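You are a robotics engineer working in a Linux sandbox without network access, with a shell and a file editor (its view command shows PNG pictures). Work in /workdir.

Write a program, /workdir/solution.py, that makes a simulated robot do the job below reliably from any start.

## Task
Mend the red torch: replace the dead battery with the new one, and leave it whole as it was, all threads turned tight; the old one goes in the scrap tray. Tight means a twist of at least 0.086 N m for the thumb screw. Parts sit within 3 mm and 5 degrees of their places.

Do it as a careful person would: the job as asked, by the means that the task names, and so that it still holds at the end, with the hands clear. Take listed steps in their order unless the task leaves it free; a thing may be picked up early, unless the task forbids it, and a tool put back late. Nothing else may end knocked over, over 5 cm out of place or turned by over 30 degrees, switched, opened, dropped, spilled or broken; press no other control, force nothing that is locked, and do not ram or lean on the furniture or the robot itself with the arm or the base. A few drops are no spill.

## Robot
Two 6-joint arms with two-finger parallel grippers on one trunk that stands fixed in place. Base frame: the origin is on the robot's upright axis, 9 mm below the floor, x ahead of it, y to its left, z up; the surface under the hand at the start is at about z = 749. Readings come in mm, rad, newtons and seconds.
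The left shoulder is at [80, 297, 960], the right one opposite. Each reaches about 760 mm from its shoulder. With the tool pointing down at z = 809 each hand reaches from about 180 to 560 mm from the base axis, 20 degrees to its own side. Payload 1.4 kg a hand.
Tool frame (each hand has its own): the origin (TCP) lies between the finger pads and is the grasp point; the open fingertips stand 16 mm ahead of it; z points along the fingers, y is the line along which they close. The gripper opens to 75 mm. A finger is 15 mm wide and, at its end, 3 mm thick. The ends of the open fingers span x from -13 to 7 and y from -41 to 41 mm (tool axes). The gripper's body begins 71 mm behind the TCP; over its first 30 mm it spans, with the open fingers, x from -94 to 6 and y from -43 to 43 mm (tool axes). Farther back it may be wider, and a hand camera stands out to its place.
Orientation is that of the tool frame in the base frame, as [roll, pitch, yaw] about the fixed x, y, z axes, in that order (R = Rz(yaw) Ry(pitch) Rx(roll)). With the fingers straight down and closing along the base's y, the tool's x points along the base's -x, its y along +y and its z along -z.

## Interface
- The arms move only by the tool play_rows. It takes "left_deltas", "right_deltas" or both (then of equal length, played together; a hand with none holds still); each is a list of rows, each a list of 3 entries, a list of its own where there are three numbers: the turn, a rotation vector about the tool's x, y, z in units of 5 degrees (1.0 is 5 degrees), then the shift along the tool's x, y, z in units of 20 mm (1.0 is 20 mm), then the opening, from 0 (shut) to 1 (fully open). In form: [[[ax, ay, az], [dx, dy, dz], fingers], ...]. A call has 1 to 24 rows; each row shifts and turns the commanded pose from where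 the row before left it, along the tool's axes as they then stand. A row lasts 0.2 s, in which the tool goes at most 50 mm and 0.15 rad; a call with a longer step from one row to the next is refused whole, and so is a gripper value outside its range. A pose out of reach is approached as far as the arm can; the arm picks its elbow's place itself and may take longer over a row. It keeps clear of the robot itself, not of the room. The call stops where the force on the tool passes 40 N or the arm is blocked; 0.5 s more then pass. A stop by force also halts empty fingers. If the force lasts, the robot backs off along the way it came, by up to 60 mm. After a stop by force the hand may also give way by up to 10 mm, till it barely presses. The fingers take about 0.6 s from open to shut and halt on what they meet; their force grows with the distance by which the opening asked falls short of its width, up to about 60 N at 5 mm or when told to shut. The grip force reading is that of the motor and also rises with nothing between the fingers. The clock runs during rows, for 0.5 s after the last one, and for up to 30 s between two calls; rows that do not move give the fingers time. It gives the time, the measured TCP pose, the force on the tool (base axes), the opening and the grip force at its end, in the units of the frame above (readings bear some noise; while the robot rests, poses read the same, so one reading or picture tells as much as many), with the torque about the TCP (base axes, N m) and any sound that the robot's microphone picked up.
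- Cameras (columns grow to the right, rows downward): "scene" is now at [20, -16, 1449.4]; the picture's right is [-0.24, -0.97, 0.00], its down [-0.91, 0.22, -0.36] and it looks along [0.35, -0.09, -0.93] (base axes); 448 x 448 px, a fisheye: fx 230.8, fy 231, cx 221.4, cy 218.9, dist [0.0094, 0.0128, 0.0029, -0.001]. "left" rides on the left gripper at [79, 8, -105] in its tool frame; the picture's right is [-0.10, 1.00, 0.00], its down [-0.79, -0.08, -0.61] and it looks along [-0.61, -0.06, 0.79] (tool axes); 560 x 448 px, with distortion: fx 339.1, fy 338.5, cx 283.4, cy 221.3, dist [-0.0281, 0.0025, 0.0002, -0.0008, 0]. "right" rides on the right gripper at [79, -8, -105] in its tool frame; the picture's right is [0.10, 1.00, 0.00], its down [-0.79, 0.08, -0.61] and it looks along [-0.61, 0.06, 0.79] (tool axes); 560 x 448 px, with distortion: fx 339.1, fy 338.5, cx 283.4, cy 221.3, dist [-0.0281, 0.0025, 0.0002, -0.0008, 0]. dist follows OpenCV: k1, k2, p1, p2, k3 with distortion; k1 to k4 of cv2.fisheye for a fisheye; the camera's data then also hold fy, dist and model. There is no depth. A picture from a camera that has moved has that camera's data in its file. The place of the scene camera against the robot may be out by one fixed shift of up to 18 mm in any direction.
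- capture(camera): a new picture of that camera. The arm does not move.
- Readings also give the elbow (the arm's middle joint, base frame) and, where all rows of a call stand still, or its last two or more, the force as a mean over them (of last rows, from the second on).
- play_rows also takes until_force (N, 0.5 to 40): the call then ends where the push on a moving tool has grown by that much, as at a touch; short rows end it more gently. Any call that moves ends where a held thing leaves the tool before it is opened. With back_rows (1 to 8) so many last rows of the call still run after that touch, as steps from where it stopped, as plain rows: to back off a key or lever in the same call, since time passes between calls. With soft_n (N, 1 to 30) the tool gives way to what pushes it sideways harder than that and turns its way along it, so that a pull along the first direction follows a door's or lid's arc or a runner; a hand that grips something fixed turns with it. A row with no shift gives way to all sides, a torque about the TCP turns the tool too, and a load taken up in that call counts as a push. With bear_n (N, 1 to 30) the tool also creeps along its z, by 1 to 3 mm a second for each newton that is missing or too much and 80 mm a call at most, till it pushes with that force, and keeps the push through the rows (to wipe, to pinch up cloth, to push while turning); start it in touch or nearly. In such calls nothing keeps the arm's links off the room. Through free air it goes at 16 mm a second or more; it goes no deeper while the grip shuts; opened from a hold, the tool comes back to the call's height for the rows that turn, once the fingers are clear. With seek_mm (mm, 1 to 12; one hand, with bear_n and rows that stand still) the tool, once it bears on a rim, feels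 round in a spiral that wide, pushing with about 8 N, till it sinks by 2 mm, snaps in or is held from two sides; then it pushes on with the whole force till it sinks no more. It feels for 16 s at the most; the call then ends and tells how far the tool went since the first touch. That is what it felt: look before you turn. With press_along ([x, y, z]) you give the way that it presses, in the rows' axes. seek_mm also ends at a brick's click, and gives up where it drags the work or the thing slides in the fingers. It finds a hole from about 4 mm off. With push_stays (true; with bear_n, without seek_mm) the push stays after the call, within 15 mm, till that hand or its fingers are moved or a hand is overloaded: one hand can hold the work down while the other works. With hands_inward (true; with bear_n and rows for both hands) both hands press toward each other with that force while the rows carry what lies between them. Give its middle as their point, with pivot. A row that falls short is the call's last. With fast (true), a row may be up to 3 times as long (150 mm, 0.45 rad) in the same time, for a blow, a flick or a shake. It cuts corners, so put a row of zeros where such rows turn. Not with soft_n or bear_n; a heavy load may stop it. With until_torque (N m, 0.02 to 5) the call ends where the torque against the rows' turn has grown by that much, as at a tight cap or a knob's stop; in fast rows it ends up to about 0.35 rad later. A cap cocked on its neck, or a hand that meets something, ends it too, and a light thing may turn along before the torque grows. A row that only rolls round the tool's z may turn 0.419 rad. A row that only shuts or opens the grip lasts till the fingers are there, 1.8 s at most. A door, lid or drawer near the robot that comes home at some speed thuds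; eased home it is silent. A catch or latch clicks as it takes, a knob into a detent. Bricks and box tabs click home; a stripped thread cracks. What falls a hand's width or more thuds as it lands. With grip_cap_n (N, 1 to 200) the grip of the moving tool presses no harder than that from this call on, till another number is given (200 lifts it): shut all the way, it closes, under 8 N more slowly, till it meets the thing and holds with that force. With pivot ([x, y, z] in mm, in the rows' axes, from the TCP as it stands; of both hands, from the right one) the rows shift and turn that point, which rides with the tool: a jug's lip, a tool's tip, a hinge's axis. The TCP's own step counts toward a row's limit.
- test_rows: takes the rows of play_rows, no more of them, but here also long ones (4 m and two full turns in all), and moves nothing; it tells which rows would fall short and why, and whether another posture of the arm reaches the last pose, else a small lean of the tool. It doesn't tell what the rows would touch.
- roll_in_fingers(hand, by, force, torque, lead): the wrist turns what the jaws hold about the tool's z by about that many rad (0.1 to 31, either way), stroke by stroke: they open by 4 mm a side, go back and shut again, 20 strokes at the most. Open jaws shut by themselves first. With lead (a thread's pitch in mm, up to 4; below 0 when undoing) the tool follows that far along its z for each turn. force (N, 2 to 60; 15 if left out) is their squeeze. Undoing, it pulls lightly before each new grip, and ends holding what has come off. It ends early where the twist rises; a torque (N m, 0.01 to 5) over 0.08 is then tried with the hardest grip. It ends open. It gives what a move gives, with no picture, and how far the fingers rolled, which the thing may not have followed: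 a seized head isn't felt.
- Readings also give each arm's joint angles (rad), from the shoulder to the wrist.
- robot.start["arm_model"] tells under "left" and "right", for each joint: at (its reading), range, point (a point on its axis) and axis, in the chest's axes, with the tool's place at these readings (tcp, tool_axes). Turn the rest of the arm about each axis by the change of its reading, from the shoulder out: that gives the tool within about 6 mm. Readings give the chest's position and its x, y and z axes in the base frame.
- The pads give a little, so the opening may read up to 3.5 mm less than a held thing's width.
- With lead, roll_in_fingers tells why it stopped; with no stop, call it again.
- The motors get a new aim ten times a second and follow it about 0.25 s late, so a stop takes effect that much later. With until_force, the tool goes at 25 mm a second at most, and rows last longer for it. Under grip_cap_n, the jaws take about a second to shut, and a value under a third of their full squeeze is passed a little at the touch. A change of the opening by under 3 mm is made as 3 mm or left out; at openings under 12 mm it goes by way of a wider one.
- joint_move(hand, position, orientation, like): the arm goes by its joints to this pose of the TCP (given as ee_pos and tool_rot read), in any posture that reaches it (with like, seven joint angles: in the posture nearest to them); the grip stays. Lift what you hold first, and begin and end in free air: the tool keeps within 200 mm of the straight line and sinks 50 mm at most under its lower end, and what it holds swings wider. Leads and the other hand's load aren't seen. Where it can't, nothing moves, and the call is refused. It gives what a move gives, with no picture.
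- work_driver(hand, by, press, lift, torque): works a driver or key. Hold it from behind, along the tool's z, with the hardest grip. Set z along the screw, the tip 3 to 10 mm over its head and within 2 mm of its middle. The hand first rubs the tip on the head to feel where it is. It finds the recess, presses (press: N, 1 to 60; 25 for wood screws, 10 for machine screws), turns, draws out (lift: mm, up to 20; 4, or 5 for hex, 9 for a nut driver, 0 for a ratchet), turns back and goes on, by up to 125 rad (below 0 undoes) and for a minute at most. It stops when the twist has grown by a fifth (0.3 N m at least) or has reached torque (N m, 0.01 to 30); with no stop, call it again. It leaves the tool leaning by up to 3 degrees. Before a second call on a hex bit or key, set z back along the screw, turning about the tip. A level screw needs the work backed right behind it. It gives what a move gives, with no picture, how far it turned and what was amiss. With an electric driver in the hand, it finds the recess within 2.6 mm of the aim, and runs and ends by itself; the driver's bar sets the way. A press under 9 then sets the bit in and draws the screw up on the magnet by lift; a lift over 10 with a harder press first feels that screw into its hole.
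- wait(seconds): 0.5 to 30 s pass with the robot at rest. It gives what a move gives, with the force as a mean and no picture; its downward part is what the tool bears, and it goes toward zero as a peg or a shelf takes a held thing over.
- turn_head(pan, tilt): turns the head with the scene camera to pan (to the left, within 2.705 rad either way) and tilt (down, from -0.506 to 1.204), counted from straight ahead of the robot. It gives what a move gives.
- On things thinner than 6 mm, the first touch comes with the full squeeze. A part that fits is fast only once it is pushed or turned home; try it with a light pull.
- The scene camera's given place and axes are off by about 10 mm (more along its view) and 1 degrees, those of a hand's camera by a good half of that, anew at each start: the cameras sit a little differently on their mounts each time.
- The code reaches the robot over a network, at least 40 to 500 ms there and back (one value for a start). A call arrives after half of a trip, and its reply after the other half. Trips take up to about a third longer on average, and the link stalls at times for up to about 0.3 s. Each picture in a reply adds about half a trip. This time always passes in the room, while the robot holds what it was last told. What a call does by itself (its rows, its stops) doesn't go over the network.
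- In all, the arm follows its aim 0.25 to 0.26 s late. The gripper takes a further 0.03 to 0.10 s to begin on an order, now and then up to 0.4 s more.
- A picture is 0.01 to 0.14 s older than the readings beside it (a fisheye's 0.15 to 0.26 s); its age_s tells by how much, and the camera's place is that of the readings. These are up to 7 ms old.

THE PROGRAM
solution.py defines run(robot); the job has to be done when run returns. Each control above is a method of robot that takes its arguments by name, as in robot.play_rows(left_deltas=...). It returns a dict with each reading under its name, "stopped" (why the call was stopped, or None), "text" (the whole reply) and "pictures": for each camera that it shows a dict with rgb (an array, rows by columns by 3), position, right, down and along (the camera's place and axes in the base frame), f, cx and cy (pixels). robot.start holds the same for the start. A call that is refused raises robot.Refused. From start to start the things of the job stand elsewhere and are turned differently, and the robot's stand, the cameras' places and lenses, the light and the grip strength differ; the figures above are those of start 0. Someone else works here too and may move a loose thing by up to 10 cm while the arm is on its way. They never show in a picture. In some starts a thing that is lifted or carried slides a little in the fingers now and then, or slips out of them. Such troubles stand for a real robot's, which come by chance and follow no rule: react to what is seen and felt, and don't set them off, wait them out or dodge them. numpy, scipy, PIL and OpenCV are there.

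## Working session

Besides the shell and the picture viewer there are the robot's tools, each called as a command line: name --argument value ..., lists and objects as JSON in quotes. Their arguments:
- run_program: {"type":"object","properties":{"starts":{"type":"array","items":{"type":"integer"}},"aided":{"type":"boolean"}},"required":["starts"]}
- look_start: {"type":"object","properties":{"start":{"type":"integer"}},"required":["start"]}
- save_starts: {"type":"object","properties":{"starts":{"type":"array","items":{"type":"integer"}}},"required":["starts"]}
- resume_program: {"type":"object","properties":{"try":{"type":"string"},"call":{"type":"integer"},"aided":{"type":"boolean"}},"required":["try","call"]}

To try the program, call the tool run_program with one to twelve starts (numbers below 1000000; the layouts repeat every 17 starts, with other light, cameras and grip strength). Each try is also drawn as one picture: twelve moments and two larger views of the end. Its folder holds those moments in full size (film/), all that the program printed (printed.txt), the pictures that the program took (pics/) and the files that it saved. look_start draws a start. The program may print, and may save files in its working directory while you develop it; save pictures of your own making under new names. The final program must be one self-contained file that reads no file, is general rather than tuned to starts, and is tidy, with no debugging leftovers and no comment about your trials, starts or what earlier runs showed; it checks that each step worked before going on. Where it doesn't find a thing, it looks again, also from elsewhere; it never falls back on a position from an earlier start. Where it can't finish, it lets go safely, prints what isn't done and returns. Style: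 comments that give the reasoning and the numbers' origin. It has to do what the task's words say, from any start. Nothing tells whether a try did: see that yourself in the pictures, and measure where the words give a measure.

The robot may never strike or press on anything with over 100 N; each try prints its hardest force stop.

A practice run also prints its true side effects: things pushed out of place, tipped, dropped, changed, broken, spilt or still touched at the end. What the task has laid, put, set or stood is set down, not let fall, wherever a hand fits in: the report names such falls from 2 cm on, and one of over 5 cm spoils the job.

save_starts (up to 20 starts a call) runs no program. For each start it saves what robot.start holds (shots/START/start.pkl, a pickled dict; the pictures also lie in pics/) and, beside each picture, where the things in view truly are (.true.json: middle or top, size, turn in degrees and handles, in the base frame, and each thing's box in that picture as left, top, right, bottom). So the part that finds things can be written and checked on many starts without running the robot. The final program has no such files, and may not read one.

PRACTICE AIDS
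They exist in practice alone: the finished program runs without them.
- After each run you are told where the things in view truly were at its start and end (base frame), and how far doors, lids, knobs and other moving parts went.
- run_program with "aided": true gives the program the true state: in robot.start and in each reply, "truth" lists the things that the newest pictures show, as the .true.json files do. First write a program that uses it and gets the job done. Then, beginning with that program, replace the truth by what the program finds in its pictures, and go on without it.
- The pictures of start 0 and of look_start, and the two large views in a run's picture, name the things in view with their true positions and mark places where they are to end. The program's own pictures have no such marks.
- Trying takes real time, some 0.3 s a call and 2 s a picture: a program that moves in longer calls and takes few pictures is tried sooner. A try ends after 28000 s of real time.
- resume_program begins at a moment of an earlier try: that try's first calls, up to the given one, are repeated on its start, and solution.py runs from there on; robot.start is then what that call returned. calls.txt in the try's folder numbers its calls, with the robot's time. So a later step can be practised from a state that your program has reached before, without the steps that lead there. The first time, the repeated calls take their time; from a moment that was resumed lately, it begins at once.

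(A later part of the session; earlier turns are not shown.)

```bash
cd /workdir && cat src/40_belief.py
```

```text
# ---------------------------------------------------------------------------------------------
# What the robot believes: one Kalman filter over its own errors and the poses of the things
# ---------------------------------------------------------------------------------------------

def adjoint(T):
    """Carries a small motion (mm, degrees) from the frame T to the frame that T is given in."""
    A = np.zeros((6, 6))
    A[:3, :3] = A[3:, 3:] = T[:3, :3]
    A[:3, 3:] = np.cross(T[:3, 3], T[:3, :3].T).T * DEG
    return A


def spread(mm, degrees):
    return np.r_[np.broadcast_to(mm, 3), np.broadcast_to(degrees, 3)].astype(float)


class Belief:
    """A tree of frames with one joint covariance. A hand's frame hangs on its arm, whose true
    joint angles are the read ones plus an offset, a sag under the hand's weight and a trim that
    shifts the tool. Every picture therefore also calibrates the arm that took it."""

    PLAY = spread(0.6, 0.18)  # what that arm model leaves over: backlash and reading noise

    def __init__(self):
        self.value, self.parent, self.index, self.shape = {}, {}, {}, {}
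        self.cov = np.zeros((0, 0))
        self.read, self.opening, self.load = {}, {}, dict.fromkeys(SIDE, 0.0)
        self.put("cradle", np.eye(4), spread(0, 0))
        for hand in SIDE:
            self.put(hand + " offsets", np.zeros(6), [0.7, 0.7, 0.8, 3.2, 3, 3])
            self.put(hand + " sag", np.array([0, 0.05, 0.2, 0.65, 1, 0]), [0, 0.08, 0.1, 0.2, 0.6, 0])
            self.put(hand + " trim", np.array([4.0, 0, 3, 0, 0, 0]), spread(6, 0))
            self.put(hand, np.eye(4), self.PLAY)
            self.put(hand + " camera", camera_mount(hand), spread([3.5, 3.5, 6], 0.35), hand)
            # The trim about cancels the offsets where the tool points down straight ahead.
            tie, trim = np.eye(len(self.cov)), self.index[hand + " trim"].start
            tie[trim:trim + 3, self.index[hand + " offsets"]] = -jacobian(hand, [0, 15, 100, 65, 90, 0])[:3]
            self.cov = tie @ self.cov @ tie.T

    def put(self, name, value, sigma, parent=None):
        """Forgets all about a frame and starts it anew."""
        if name not in self.index:
            self.index[name] = slice(len(self.cov), len(self.cov) + 6)
            self.cov = np.pad(self.cov, (0, 6))
        self.value[name], self.parent[name] = value, parent
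        self.cov[self.index[name]] = self.cov[:, self.index[name]] = 0
        self.loosen(name, sigma)

    def loosen(self, name, sigma):
        i = self.index[name]
        self.cov[i, i] += np.diag(np.square(sigma) + 1e-6)

    def attach(self, name, parent, sigma):
        self.put(name, self.pose(name, parent), sigma, parent)

    def take_reading(self, hand, T, opening):
        step = to_vector(inv(self.read.get(hand, T)) @ T)
        way = norm(step[:3]) + 3 * norm(step[3:])
        if way > 0.05:
            # The play found at one place holds less the farther the hand goes from there.
            kept, i = 0.85 * np.exp(-way / 120), self.index[hand]
            self.value[hand] = from_vector(kept * to_vector(self.value[hand]))
            self.cov[i] *= kept
            self.cov[:, i] *= kept
            self.loosen(hand, self.PLAY * np.sqrt(1 - kept ** 2))
        self.read[hand], self.opening[hand] = T, opening

    def burden(self, hand, q):
        """The joints' torques from the hand's weight, some 13 N just below the wrist, and its load."""
        return -13 * torques(hand, q, WRIST + 35 * UP)[:, 2] - self.load[hand] * torques(hand, q, TIP * UP)[:, 2]

    def misreading(self, hand, q):
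        """True less read joint angles, and how that changes with the filter's state."""
        trim = np.linalg.solve(jacobian(hand, q), np.diag([1.0, 1, 1, 0, 0, 0]))
        # Near full stretch the trim fades, as it moves no joint by more than 10 degrees.
        trim *= 10 / max(10, np.abs(trim @ self.value[hand + " trim"]).max())
        error, J = np.zeros(6), np.zeros((6, len(self.cov)))
        for term, slope in ((" offsets", np.eye(6)), (" sag", np.diag(self.burden(hand, q))), (" trim", trim)):
            error += slope @ self.value[hand + term]
            J[:, self.index[hand + term]] = slope
        return error, J

    def arm(self, hand):
        """Where the tool is by its reading, before play, and the Jacobian of that."""
        q = inverse(hand, self.read[hand], 1)[0]
        error, J = self.misreading(hand, q)
        T, points, axes = forward(hand, q + error)
        return T @ inv(forward(hand, q)[0]) @ self.read[hand], np.c_[np.cross(points, axes) * DEG, axes].T @ J

    def locate(self, name):
        """A frame's pose in the base frame, and how it moves there with the filter's state."""
        if name is None:
            return np.eye(4), np.zeros((6, len(self.cov)))
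        T, J = self.arm(name) if name in SIDE else self.locate(self.parent[name])
        T = T @ self.value[name]
        J[:, self.index[name]] = adjoint(T)
        return T, J

    def pose(self, name, frame="cradle"):
        """The torch's cradle is fixed to the bench, so all work is planned in its frame."""
        return inv(self.locate(frame)[0]) @ self.locate(name)[0]

    def relative(self, name, frame):
        """The pose in another frame, and its Jacobian in the thing's own axes."""
        (T, J), (F, JF) = self.locate(name), self.locate(frame)
        return inv(F) @ T, adjoint(inv(T)) @ (J - JF)

    def sigma(self, name, frame):
        J = self.relative(name, frame)[1]
        return np.sqrt(np.diag(J @ self.cov @ J.T))

    def rides_on(self, name, carriers):
        return name is not None and (name in carriers or self.rides_on(self.parent[name], carriers))

    def skin(self, name, frame):
        """Points on a thing and on all that rides on it."""
        return np.vstack([apply(self.pose(other, frame), shape.skin)
                          for other, shape in self.shape.items() if self.rides_on(other, [name])])

    def scene(self, view, without=()):
        """The hands and the things, but for those named, each with its pose seen from 'view'."""
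        shapes = {**self.shape, **{hand: gripper(hand, round(self.opening[hand]), False) for hand in SIDE}}
        return [(shape, inv(view) @ self.pose(name)) for name, shape in shapes.items() if name not in without]

    def fit(self, picture, names, enough=0.45, shapes=None, near=None):
        """Fits the named things to a picture, from the poses 'near' if given. Returns the share
        of their edges that it shows, and learns from it only if that is enough."""
        shapes = shapes or [self.shape[name] for name in names]
        poses, jacobians = zip(*(self.relative(name, picture.camera) for name in names))
        # Only the things' poses before the camera are searched. The rest of the state follows
        # by its correlation with them.
        J = np.vstack(jacobians)
        root = np.linalg.cholesky(J @ self.cov @ J.T + 1e-6 * np.eye(len(J)))

        def whitened(goals):
            rest = [to_vector(inv(self.pose(name, picture.camera)) @ T) for name, T in zip(names, goals)]
            return np.linalg.solve(root.T @ root + 0.01 * np.eye(len(J)), root.T @ np.concatenate(rest))

        match = Match(picture, shapes, poses, root, self.scene(self.pose(picture.camera), names), near and whitened(near))
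        share = match.share * (ramp(match.filling(), 0.3, 0.6) if len(names) == 1 and match.share else 1)
        dev_fit(self, picture, names, match, root @ match.z, share, enough)  #DEV
        if share >= enough:
            gain = np.linalg.solve(root, J @ self.cov).T
            self.cov = self.cov - gain @ (np.eye(len(J)) - np.linalg.inv(match.information)) @ gain.T
            self.cov = (self.cov + self.cov.T) / 2
            self.correct(gain @ match.z)
            # A large correction is not quite linear: a second step lands on the fitted poses.
            self.correct(gain @ whitened(match.poses))
        return share

    def correct(self, step):
        for name, i in self.index.items():
            old = self.value[name]
            self.value[name] = old + step[i] if old.ndim == 1 else old @ from_vector(step[i])


def detect(picture, view, shape, region, others, doubt, count=5):
    """Matches of a shape on a plane, the best first. 'doubt' is the spread of a first guess."""
    matches = [Match(picture, [shape], [view @ T], np.diag(doubt), others)
               for T in likely_places(picture, view, shape, region, others, count)]
    for match in matches:
        # A few edges fit anywhere, so a shape that is mostly hidden counts for less.
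        whole = len(Edges(picture, shape, match.poses[0], [(shape, match.poses[0])]))
        shown = picture.shows(picture.project(apply(match.poses[0], shape.skin))).mean()
        match.share *= ramp(match.filling(), 0.45, 0.8) * ramp(shown * match.count / (whole + 1), 0.1, 0.6)
    return sorted(matches, key=lambda match: -match.share)
```

```bash
cd /workdir && cat src/50_arms.py
```

```text
# ---------------------------------------------------------------------------------------------
# Moving the arms
# ---------------------------------------------------------------------------------------------

class Trouble(Exception):
    """A step did not work out."""


class Space:
    """The things that a hand has to keep clear of: all but those named and what rides on them."""

    def __init__(self, belief, without):
        self.things = [(shape, inv(belief.pose(name)))
                       for name, shape in belief.shape.items() if not belief.rides_on(name, without)]

    def gap(self, points):
        return min((shape.gap(apply(T, points)) for shape, T in self.things), default=40)


class Arm:
    """One arm. It is told true poses in the cradle's frame and commands what leads there. Its
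    joints are springs, so a push is set by how far the command lies beyond the tool."""

    def __init__(self, rig, hand):
        self.rig, self.hand, self.belief = rig, hand, rig.belief
        self.command = self.read  # rows count from the last commanded pose
        self.jaws = FULL_OPENING
        self.lag = np.zeros(6)  # degrees by which the joints lately came to rest off their command
        self.lead = np.zeros(6)  # degrees by which they were last sent further against friction
        self.intent = self.pose, 0 * UP  # the pose and the push last asked for
        self.held = None

    @property
    def read(self):
        return self.belief.read[self.hand]

    @property
    def pose(self):
        return self.belief.pose(self.hand)

    @property
    def base(self):
        return inv(self.belief.value["cradle"])

    @property
    def shoulder(self):
        return apply(self.base, shoulder(self.hand))

    @property
    def opening(self):
        return self.belief.opening[self.hand]

    def joints(self, T):
        # An elbow that is bent by less than 12 degrees gains only 3 mm of reach.
        return inverse(self.hand, inv(self.base) @ T @ inv(self.belief.value[self.hand]), 12)

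    def room(self, T):
        """Degrees or mm left to the nearest limit, for one pose or many."""
        q, stretch = self.joints(T)
        q = np.stack([q, q - self.belief.value[self.hand + " offsets"]])  # true and as read
        balls = HAND_BALLS[:, :3] @ np.swapaxes(T[..., :3, :3], -1, -2) + T[..., None, :3, 3]
        gaps = np.minimum(apply(inv(self.base), balls)[..., 0] - CHEST_X, WALL_X - balls[..., 0]) - HAND_BALLS[:, 3]
        return np.min([np.minimum(q - JOINT_LOW, JOINT_HIGH - q).min((0, -1)), stretch, gaps.min(-1)], axis=0)

    def give(self, q):
        """The degrees that each joint gives way for each newton that the fingertips exert."""
        return torques(self.hand, q, TIP * UP) @ self.base[:3, :3].T / STIFFNESS[:, None]

    def aim(self, T, push):
        """The joint angles to command so that the tool exerts the force 'push' at T."""
        q = true = self.joints(T)[0]
        for _ in range(4):
            q = np.clip(true - self.belief.misreading(self.hand, q)[0], JOINT_LOW, JOINT_HIGH)
        return q - self.lag + self.give(q) @ (push + self.belief.load[self.hand] * UP)

    def strain(self):
        """How far the joints lie behind their command beyond lag, friction and load, and their give."""
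        q = inverse(self.hand, self.read)[0]
        give = self.give(q)
        behind = inverse(self.hand, self.command)[0] - q
        return behind + self.lag - self.lead - give[:, 2] * self.belief.load[self.hand], give

    @property
    def push(self):
        """The force that the tool exerts. The springs tell it far better than the motors do."""
        strain, give = self.strain()
        return np.linalg.lstsq(give, strain, rcond=None)[0]

    def play(self, steps, **options):
        """Plays rows through a list of (command, opening)."""
        limits = (140, 25) if options.get("fast") else (48, 8.5)  # just under a row's
        starts = [self.command] + [T for T, _ in steps]
        steps = [(P, jaws) for start, (T, jaws) in zip(starts, steps) for P in line(start, T, *limits)]
        for first in range(0, len(steps), 24):
            rows, last = [], self.command
            for T, jaws in steps[first:first + 24]:
                v = to_vector(inv(last) @ T).round(5)
                rows.append([(v[3:] / 5).tolist(), (v[:3] / 20).tolist(), float(jaws) / FULL_OPENING])
                last = T
            self.command = last  #DEV
            reply = self.rig.call("play_rows", **{self.hand + "_deltas": rows}, **options)
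            self.command, self.jaws = last, jaws
            if reply["stopped"] or "out of reach" in reply["text"]:
                # The robot then counts from where the tool has got to.
                self.command, self.intent = self.read, (self.pose, 0 * UP)
                raise Trouble(f"the {self.hand} arm stopped: {reply['stopped'] or 'out of reach'}")

    def drive(self, points, **options):
        """Goes through a list of (pose, push, opening). Each joint is sent further by what
        friction holds it back."""
        steps, last, self.lead = [], inverse(self.hand, self.read)[0], np.zeros(6)
        for T, push, jaws in points:
            q = self.aim(T, push)
            self.lead, last = np.clip(self.lead + 2 * (q - last), -FRICTION, FRICTION), q
            steps.append((forward(self.hand, np.clip(q + self.lead, JOINT_LOW, JOINT_HIGH))[0],
                          self.jaws if jaws is None else jaws))
        self.intent = points[-1][:2]
        self.play(steps, **options)

    def follow(self, poses, jaws=None):
        """Moves through free air, and learns the joints' lag from where they come to rest."""
        self.drive([(T, 0 * UP, jaws) for T in poses])
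        self.lag = np.clip(self.lag - 0.35 * self.strain()[0], -1, 1)

    def move(self, T, mm=25.0, jaws=None):
        self.follow(line(self.pose, T, mm, 7), jaws)

    def settle(self, T, within=0.8, tries=4):
        for _ in range(tries):
            miss = (self.pose - T)[:3] @ [0, 0, TIP, 1]
            if norm(miss * [1, 1, 0.5]) < within:
                break
            self.move(T, 12)

    def press(self, T, push, mm=6.0, jaws=None, **options):
        """Moves in touch with something, to T or as far toward it as the force 'push' gets."""
        start, before = self.intent
        n = len(line(start, T, mm, 3)) + int(3 * norm(push - before) / mm)  # the arm gives about 3 mm a newton
        self.drive([(between(start, T, k / n), before + (push - before) * k / n, jaws) for k in range(1, n + 1)], **options)

    def grip(self, jaws, force=None):
        self.play([(self.command, jaws)] * 2, **({} if force is None else {"grip_cap_n": force}))

    def travel(self, goal, jaws=None):
        """To 'goal' with all joints turning evenly, which keeps them in range, and lifted just
        enough to clear the things: what slips out on the way has little height to fall."""
        jaws = self.jaws if jaws is None else jaws
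        space, base = Space(self.belief, [self.hand]), self.base
        points = [hand_points(self.hand, round(max(width, self.opening * bool(self.held)))) for width in (self.jaws, jaws)]
        points = np.vstack(points + ([self.belief.skin(self.held, self.hand)] if self.held else []))

        def lift(T):
            X = apply(T, points)
            lowest = max(0, 42 - X[:, 2].min())  # over low things that have no model
            return next((h for h in lowest + np.arange(0, 150, 5) if space.gap(X + h * UP) > 16), 150)

        a, b = (inverse(self.hand, inv(base) @ T, 12)[0] for T in (self.pose, goal))
        n = int(max(np.abs(b - a).max() / 7, np.abs(b - a)[:3].max() / 4)) + 2
        way = [base @ forward(self.hand, q)[0] for q in np.linspace(a, b, n)]
        # Each lift begins a step early, lasts a step longer and then slopes off.
        apart = np.abs(np.arange(n)[:, None] - np.arange(n))
        lifts = (np.array([lift(T) for T in way]) - 20 * np.maximum(apart - 1, 0)).max(1)
        if lifts[0] > 12:
            self.move(raised(way[0], lifts[0]))
        self.follow([raised(T, h) for T, h in zip(way[1:-1], lifts[1:])] + [raised(goal, lifts[-1])]
                    + line(raised(goal, lifts[-1]), goal, 25, 7), jaws)

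    def view(self, point, distance, pitch=0.0, swing=0.0):
        """A pose from which the camera sees a point just short of the fingertips."""
        yaw = bearing(point - self.shoulder) + swing
        poses = []
        for lean in np.arange(pitch, 56, 5):
            T = turn("z", -swing) @ pointing(yaw, lean) @ turn("z", -swing)
            T = shift(*(point - apply(T @ camera_mount(self.hand), distance * unit(np.array([0, -0.25, 1]))))) @ T
            poses.append(raised(T, max(0, 130 - T[2, 3])))
        return poses[np.minimum(self.room(np.array(poses)), 8).argmax()]

    def look(self):
        return Picture(self.rig.call("capture", camera=self.hand)["pictures"][self.hand], self.hand)


class Rig:
    """The robot with its belief and with all that it has heard."""

    def __init__(self, robot):
        self.robot, self.readings, self.belief, self.sounds = robot, {}, Belief(), []
        self.note(robot.start)
        self.arms = self.left, self.right = Arm(self, "left"), Arm(self, "right")
        self.bench = Bench()

    def note(self, reply):
        self.readings.update(reply)
        if reply.get("heard"):
            self.sounds.append(str(reply["heard"]))
        for hand in SIDE:
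            T = shift(*self.readings[hand + "_ee_pos"])
            T[:3, :3] = Rotation.from_euler("xyz", self.readings[hand + "_tool_rot"]).as_matrix()
            self.belief.take_reading(hand, T, self.readings[hand + "_opening"])

    def call(self, control, **arguments):
        try:
            reply = getattr(self.robot, control)(**arguments)
        except self.robot.Refused as refusal:
            raise Trouble(f"{control} was refused: {refusal}") from refusal
        self.note(reply)
        dev_call(self, control, arguments, reply)  #DEV
        return reply

    def other(self, arm):
        return self.right if arm is self.left else self.left
```

```bash
cd /workdir && cat src/55_seeing.py src/60_planning.py src/70_handling.py
```

```text
# ---------------------------------------------------------------------------------------------
# Finding the things and keeping track of them
# ---------------------------------------------------------------------------------------------

LYING = spread([1, 1, 0.3], [0.3, 0.3, 1])  # how well a thing just set down on the bench is known
SEATED = spread(0.05, 0.05)


class Bench:
    """Which points round the cradle have been seen to be bare bench."""

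    def __init__(self):
        self.grid = np.stack(np.meshgrid(np.arange(-400, 301, 10.0), np.arange(-300, 131, 10.0), [0.0]), -1)[:, :, 0]
        self.votes = np.zeros(self.grid.shape[:2])
        self.kept = []  # outlines that are kept free for setting the batteries down on their way

    def note(self, belief, picture):
        view = belief.pose(picture.camera)
        X = apply(inv(view), self.grid)
        pixels = picture.project(X)
        seen = picture.shows(pixels) & (X[..., 2] > 20)
        seen[seen] = np.isinf(cast(belief.scene(view), unit(X[seen]))[0])
        # Most of what lies near the cradle is bench. Shadows change its brightness but not its hue.
        near = seen & (norm(self.grid) < 220)
        if near.sum() > 100:
            colour = np.log(picture.sample(pixels) + 5)
            colour -= np.median(colour[near], axis=0)
            alike = (np.ptp(colour, axis=-1) < 0.14) & (np.abs(colour.mean(-1)) < 0.7)
            self.votes += seen * np.where(alike, 1, -1)

    def clearance(self, points, taken):
        """The distance from each point to the nearest that is taken or isn't known to be bare."""
        bare = np.pad(np.uint8(self.votes > 0), 1)

        def cells(p):
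            cell = np.clip(np.rint((p - self.grid[0, 0])[..., :2] / 10) + 1, 0, np.array(bare.shape[::-1]) - 1)
            return cell[..., 1].astype(int), cell[..., 0].astype(int)

        bare[cells(taken)] = 0
        return 10 * cv2.distanceTransform(bare, cv2.DIST_L2, 5)[cells(points)]


def add(belief, name, shape, T, sigma, parent="cradle"):
    belief.put(name, T, sigma, parent)
    belief.shape[name] = shape


def see(arm, *apart):
    """Takes a picture and fits the cradle and the torch to it, but for the parts named."""
    belief, picture = arm.belief, arm.look()
    covered = belief.parent["cover"] == "body"
    names = ["cradle", "body"] + (["cover", "clip", *SCREWS] if covered else [])
    belief.fit(picture, [name for name in names if not belief.rides_on(name, apart)])
    return picture


def jolted(belief):
    """The torch lies loose in its cradle: a touch can slide it along, or roll it a little."""
    belief.loosen("body", spread([1.5, 0.8, 0.1], [0.7, 0.1, 0.4]))


def rest_pose(arm):
    """The arm drawn in, 275 mm from its shoulder and toward its own end of the bench."""
    toward = np.array([-300, 100, 0] if arm.hand == "left" else [200, -125, 0]) - arm.shoulder
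    return shift(*(arm.shoulder[:2] + 275 * unit(toward[:2])), 240) @ pointing(bearing(toward), 15)


def rest(arm):
    if norm((arm.pose - rest_pose(arm))[:3, 3]) > 30:
        arm.travel(rest_pose(arm), None if arm.held else FULL_OPENING)


def go(arm, T, jaws=None):
    """Travels with the other arm out of the way."""
    rest(arm.rig.other(arm))
    arm.travel(T, jaws)


def find_torch(rig):
    """Finds the torch in the hand cameras, swinging the arms about their shoulders if need be."""
    belief = rig.belief
    pictures = [Picture(rig.robot.start["pictures"][arm.hand], arm.hand) for arm in rig.arms]
    for arm, picture in zip(rig.arms, pictures):
        # The fingers in a picture tell how the camera sits on its mount.
        belief.fit(picture, [arm.hand], shapes=[gripper(arm.hand, arm.opening, True)])

    def views():
        yield from pictures[::-1]
        for swing, arm in itertools.product((25, -50, 25), rig.arms):
            arm.move(shift(*arm.shoulder) @ turn("z", swing) @ shift(*-arm.shoulder) @ arm.pose)
            yield arm.look()

    for picture in views():
        view = belief.pose(picture.camera)
        plane = inv(view) @ shift(0, 0, 740)  # the bench is within about 10 mm of that height
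        match = detect(picture, plane, WHOLE_TORCH, ((200, 750), (-450, 500)), belief.scene(view),
                       spread([6, 6, 10], [2, 2, 3]), 3)[0]
        if match.share > 0.68:  # other things reach 0.55 at most
            T = view @ match.poses[0]
            add(belief, "cradle", CRADLE, shift(*T[:3, 3]) @ turn("z", yaw_of(T)), spread(40, [0.05, 0.05, 10]), None)
            if belief.fit(picture, ["cradle"], shapes=[WHOLE_TORCH], near=match.poses) > 0.6:
                return
            del belief.shape["cradle"]
            belief.put("cradle", np.eye(4), spread(0, 0))
    raise Trouble("the torch is nowhere in sight")


def survey(rig):
    """Looks at the torch from several sides with each hand, which calibrates the arms."""
    belief = rig.belief
    find_torch(rig)
    add(belief, "body", BODY, shift(0, 0, SPLIT), spread([1, 1, 0.1], [0.5, 0.1, 0.5]))
    for name in ("cover", "lamp", "keeper", "dead battery"):
        add(belief, name, PARTS[name].shape, PARTS[name].seat, SEATED, "body")
    add(belief, "clip", CLIP, CLIP_SEAT, spread(0.3, 0.3), "cover")
    for name, T in SCREWS.items():
        add(belief, name, SCREW, T, spread(0.2, 0.1), "cover")
    rig.bench.note(belief, see(rig.left))
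    rig.bench.note(belief, see(rig.right))
    for arm in rig.arms[::-1]:
        for point, distance, swing in (((-60, -90, 0), 360, -40), ((-90, -60, 0), 340, 35), ((-20, 0, 50), 210, 0)):
            go(arm, arm.view(np.array(point), distance, swing=swing))
            rig.bench.note(belief, see(arm))
        if belief.sigma("body", arm.hand)[:3].max() > 1.5:
            raise Trouble(f"the {arm.hand} camera can't make out the torch")


def spot(rig, picture, name, shape, around):
    """Searches a picture for a thing that lies on the bench within 250 mm of the pose 'around'."""
    belief = rig.belief
    view = belief.pose(picture.camera)
    riders = [other for other in belief.shape if belief.rides_on(other, [name])]
    x, y = around[:2, 3]
    matches = detect(picture, inv(view), shape, ((x - 250, x + 250), (y - 250, y + 250)), belief.scene(view, riders),
                     spread([4, 4, 2], [1, 1, 5]), 6)
    # Of the two ways round that look nearly alike, the one nearer to how it lay is likelier.
    match = max(matches, key=lambda m: m.share + 0.04 * (inv(around) @ view @ m.poses[0])[0, 0])
    dev_spot(name, [(m.share, view @ m.poses[0]) for m in matches])  #DEV
    if match.share < 0.6:
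        return False
    T = view @ match.poses[0]
    add(belief, name, shape, shift(*T[:2, 3]) @ turn("z", yaw_of(T)), LYING * [8, 8, 1, 1, 1, 4])
    return belief.fit(picture, [name], near=match.poses) > 0.5


def find(rig, name, shape, around):
    """Looks for a thing with both hands in turn, first round 'around' and then all over the bench."""
    elsewhere = [np.array([x, y, 0.0]) for x in (-220, 0, 200) for y in (-130, 110)]
    for point in [around[:3, 3]] + sorted(elsewhere, key=lambda p: norm(p - around[:3, 3])):
        for arm in sorted(rig.arms, key=lambda a: norm(a.shoulder - point)):
            T = arm.view(point, 320)
            if not arm.held and arm.room(T) > 0:
                go(arm, T, FULL_OPENING)
                if spot(rig, see(arm), name, shape, shift(*(point - around[:3, 3])) @ around):
                    return
    raise Trouble(f"the {name} is nowhere in sight")
# ---------------------------------------------------------------------------------------------
# Planning which hand takes a part how, and where it puts it
# ---------------------------------------------------------------------------------------------

class Move(NamedTuple):
    arm: Arm
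    reach: np.ndarray  # the tool in the part's frame before the jaws shut
    grasp: np.ndarray  # and once they have turned the part square to them
    goal: np.ndarray


def grasp_pose(part, yaw, pitch, offset=0, skew=0, roll=0):
    x, z = part.grip
    z = max(z, 1.5 + 5.8 * np.sin(pitch * DEG))  # a leaning fingertip has one corner lower
    # A leaning pad trails behind its tip, so the tip goes that much further.
    ahead = min(part.shape.points[:, 2].max() - z, 20) / 2 * np.tan(pitch * DEG) - offset
    return (shift(x, 0, z) @ turn("z", yaw) @ shift(ahead) @ turn("x", roll) @ pointing(skew, pitch)
            @ shift(0, 0, -TIP))


def free_places(rig, name, kept):
    """Poses on the bare bench where a part has room all round, and what each costs."""
    belief = rig.belief
    x, y, yaw = (a.ravel() for a in np.meshgrid(np.arange(-380, 260, 20), np.arange(-270, 80, 20), np.arange(0, 360, 30)))
    poses = np.array([turn("z", a) for a in yaw])
    poses[:, 0, 3], poses[:, 1, 3] = x, y
    skin = belief.skin(name, name)
    skin = skin[np.unique(np.floor(skin[:, :2] / 12), axis=0, return_index=True)[1]]
    outlines = skin @ poses[:, :3, :3].transpose(0, 2, 1) + poses[:, None, :3, 3]
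    taken = [apply(inv(T), shape.skin) for shape, T in Space(belief, [name]).things]
    room, spare = (rig.bench.clearance(outlines, np.vstack(taken + more)).min(1) for more in ([], kept))
    cost = norm(np.c_[x, y] - PARTS[name].parking) / 200 + np.abs(wrap(yaw)) / 360 + ramp(room, 40, 18) + 3 * (spare < 25)
    order = np.argsort(cost)
    order = order[room[order] > 18]
    kept = order[np.unique(np.c_[x // 60, y // 60, yaw][order], axis=0, return_index=True)[1]]
    return poses[kept], cost[kept]


def plan(rig, name, goals=None, care=1):
    """The cheapest chain of moves that takes a part to one of the goals, or with none given to a
    free place. Where one grasp can't serve both ends, the part is set down on the way and taken
    anew. 'care' weighs how much an upright, central grasp matters at the goal."""
    belief, part = rig.belief, PARTS[name]
    here, seated = belief.pose(name), belief.parent[name] == "body"
    free, free_cost = free_places(rig, name, rig.bench.kept if goals is None else [])
    places = free if goals is None else np.concatenate([free, goals])

    # Columns are grasps. Rows are places, the first of them being the ways to reach for the part.
    styles = list(itertools.product((0, 180), range(0, 57, 4), part.offsets[:1 if seated else None]))
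    askew = [(0, 0)] if seated else list(itertools.product(range(-30, 31, 10), (0, -10, 10)))
    reaches = np.array([[grasp_pose(part, *style, *way) for style in styles] for way in askew])
    grasps = reaches[askew.index((0, 0))]
    tools = np.concatenate([here @ reaches, places[:, None] @ grasps])
    row = np.arange(len(tools))
    at_start, given = row < len(askew), row >= len(askew) + len(free)
    at_goal = ~at_start if goals is None else given
    awkward = np.array([pitch / 50 + offset / 30 for _, pitch, offset in styles])
    extra = np.r_[np.abs(askew) @ [1 / 12, 1 / 4], free_cost, np.zeros(given.sum())]
    cost = 0.5 + extra[:, None] + np.select([given, at_start & seated], [care, 8], 1)[:, None] * awkward
    room = np.hstack([arm.room(tools) for arm in rig.arms])
    cost = np.where(room > 0, np.tile(cost, 2) + ramp(room, 10, 0), np.inf)
    # At the torch the left hand comes from behind, where neither reflector nor handle hides its work.
    cost[given & (care > 1) | at_start & seated, len(styles):] += 2.5

    space = Space(belief, [name])

    @functools.lru_cache(maxsize=None)
    def clear(row, column):
        arm = rig.arms[column // len(styles)]
        points = hand_points(arm.hand, wide_open(part))
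        X, above_tips = apply(tools[row, column % len(styles)], points), points[:, 2] < 0
        nested = given[row] or at_start[row] and seated
        return (X[above_tips, 2].min() > 6 and HAND_ROOM.gap(apply(inv(rest_pose(rig.other(arm))), X)) > 20
                and space.gap(X[above_tips | (not nested)]) > 4
                and (not at_start[row] or part.shape.gap(apply(inv(here), X)) > 2))

    while True:
        to_go = np.where(at_goal, 0, np.inf)
        for _ in range(4):
            arriving = cost + np.where(at_start, np.inf, to_go)[:, None]
            leaving = cost + arriving.min(0)
            to_go = np.where(at_goal, 0, leaving.min(1))
        first = to_go[at_start].argmin()
        if np.isinf(to_go[first]):
            raise Trouble(f"no hand can take the {name} from where it is to where it has to go")
        chain = []
        while not at_goal[first]:
            column = leaving[first].argmin()
            chain.append((first, column, arriving[:, column].argmin()))
            first = chain[-1][2]
        blocked = [(row, column) for a, column, b in chain for row in (a, b) if not clear(row, column)]
        if not blocked:
            break
        cost[tuple(zip(*blocked))] = np.inf
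    dev_say("plan", name, *[(rig.arms[c // len(styles)].hand, styles[c % len(styles)], askew[a] if at_start[a] else '', round(room[a, c]), ff(to_vector(places[b - len(askew)])[[0, 1, 5]], 0)) for a, c, b in chain])  #DEV
    moves = []
    for a, column, b in chain:
        hand, style = divmod(column, len(styles))
        moves.append(Move(rig.arms[hand], reaches[a, style] if at_start[a] else grasps[style], grasps[style],
                          places[b - len(askew)]))
    return moves


def wide_open(part):
    return min(round(part.width + 32), FULL_OPENING)
# ---------------------------------------------------------------------------------------------
# Taking parts up and setting them down
# ---------------------------------------------------------------------------------------------

def unmoved(arm, name):
    """Looks whether a thing still is where it was. If it isn't, it is searched for."""
    belief = arm.belief
    before, picture = belief.pose(name), see(arm)
    if belief.parent[name] == "body":
        return True
    belief.loosen(name, LYING)
    if belief.fit(picture, [name], 0.55) < 0.55 and not spot(arm.rig, picture, name, belief.shape[name], before):
        find(arm.rig, name, belief.shape[name], before)
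        return False
    return norm(to_vector(inv(before) @ belief.pose(name))) < 8


def reach_for(rig, name, goals=None, care=1):
    """Plans a part's way and brings the open jaws round it. Returns the moves."""
    belief, part = rig.belief, PARTS[name]
    above = part.shape.points[:, 2].max() - part.grip[1] + 6
    for _ in range(6):
        moves = plan(rig, name, goals, care)
        arm, reach = moves[0][:2]
        go(arm, raised(belief.pose(name) @ reach, above + 28), wide_open(part))
        if unmoved(arm, name):
            arm.move(raised(belief.pose(name) @ reach, above))
            if unmoved(arm, name):
                arm.settle(raised(belief.pose(name) @ reach, above), 2)
                arm.settle(belief.pose(name) @ reach, 1)
                return moves
    raise Trouble(f"the {name} doesn't stay where it is seen")


def holding(arm):
    return abs(arm.opening - PARTS[arm.held].width) < 3


def take_hold(move, name, squeeze=None):
    """Shuts the jaws, which centre the part between them and turn it square."""
    arm, belief, part = move.arm, move.arm.belief, PARTS[name]
    arm.grip(0, squeeze or part.squeeze)
    if abs(arm.opening - part.width) > 3:
        arm.grip(wide_open(part))
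        raise Trouble(f"the jaws didn't get hold of the {name}")
    x, _, z = (belief.pose(name, arm.hand) @ move.reach)[:3, 3]
    belief.put(name, shift(x, 0, z) @ inv(move.grasp), spread([1.5, 0.2, 1], [0.3, 1, 0.3]), arm.hand)
    arm.held, belief.load[arm.hand] = name, part.weight


def watch(arm):
    """Looks at the torch and at how the held part sits in the fingers, where it may have slid."""
    belief, name = arm.belief, arm.held
    if holding(arm):
        picture = see(arm)
        for slide in (0.4, 4, 10):
            belief.loosen(name, slide * spread([1, 0, 1], [0, 1.5, 0]))
            if belief.fit(picture, [name], 0.55) >= 0.55:
                return
    raise Trouble(f"the {name} has slipped")


def let_go(arm, onto, sigma):
    """Opens the jaws with no strain left in the arm, so that the hand doesn't jump."""
    belief, name = arm.belief, arm.held
    belief.load[arm.hand] = 0.0
    arm.press(arm.pose, 0 * UP, 12)
    belief.attach(name, onto, sigma)
    arm.held = None
    arm.grip(min(arm.opening + 14, FULL_OPENING))
    arm.move(raised(arm.pose, 45))


def set_down(arm, goal):
    belief, name = arm.belief, arm.held
    go(arm, raised(goal, 42) @ inv(belief.value[name]))
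    watch(arm)
    T = goal @ inv(belief.value[name])
    arm.move(raised(T, 12), 15)
    belief.load[arm.hand] = 0.0
    arm.press(raised(T, -2), -1.0 * UP)
    if arm.pose[2, 3] > T[2, 3] + 6:
        raise Trouble(f"something is in the way under the {name}")
    let_go(arm, "cradle", LYING + spread(1, 1))
    if not unmoved(arm, name):
        print(f"The {name} has shifted since it was set down.")
```

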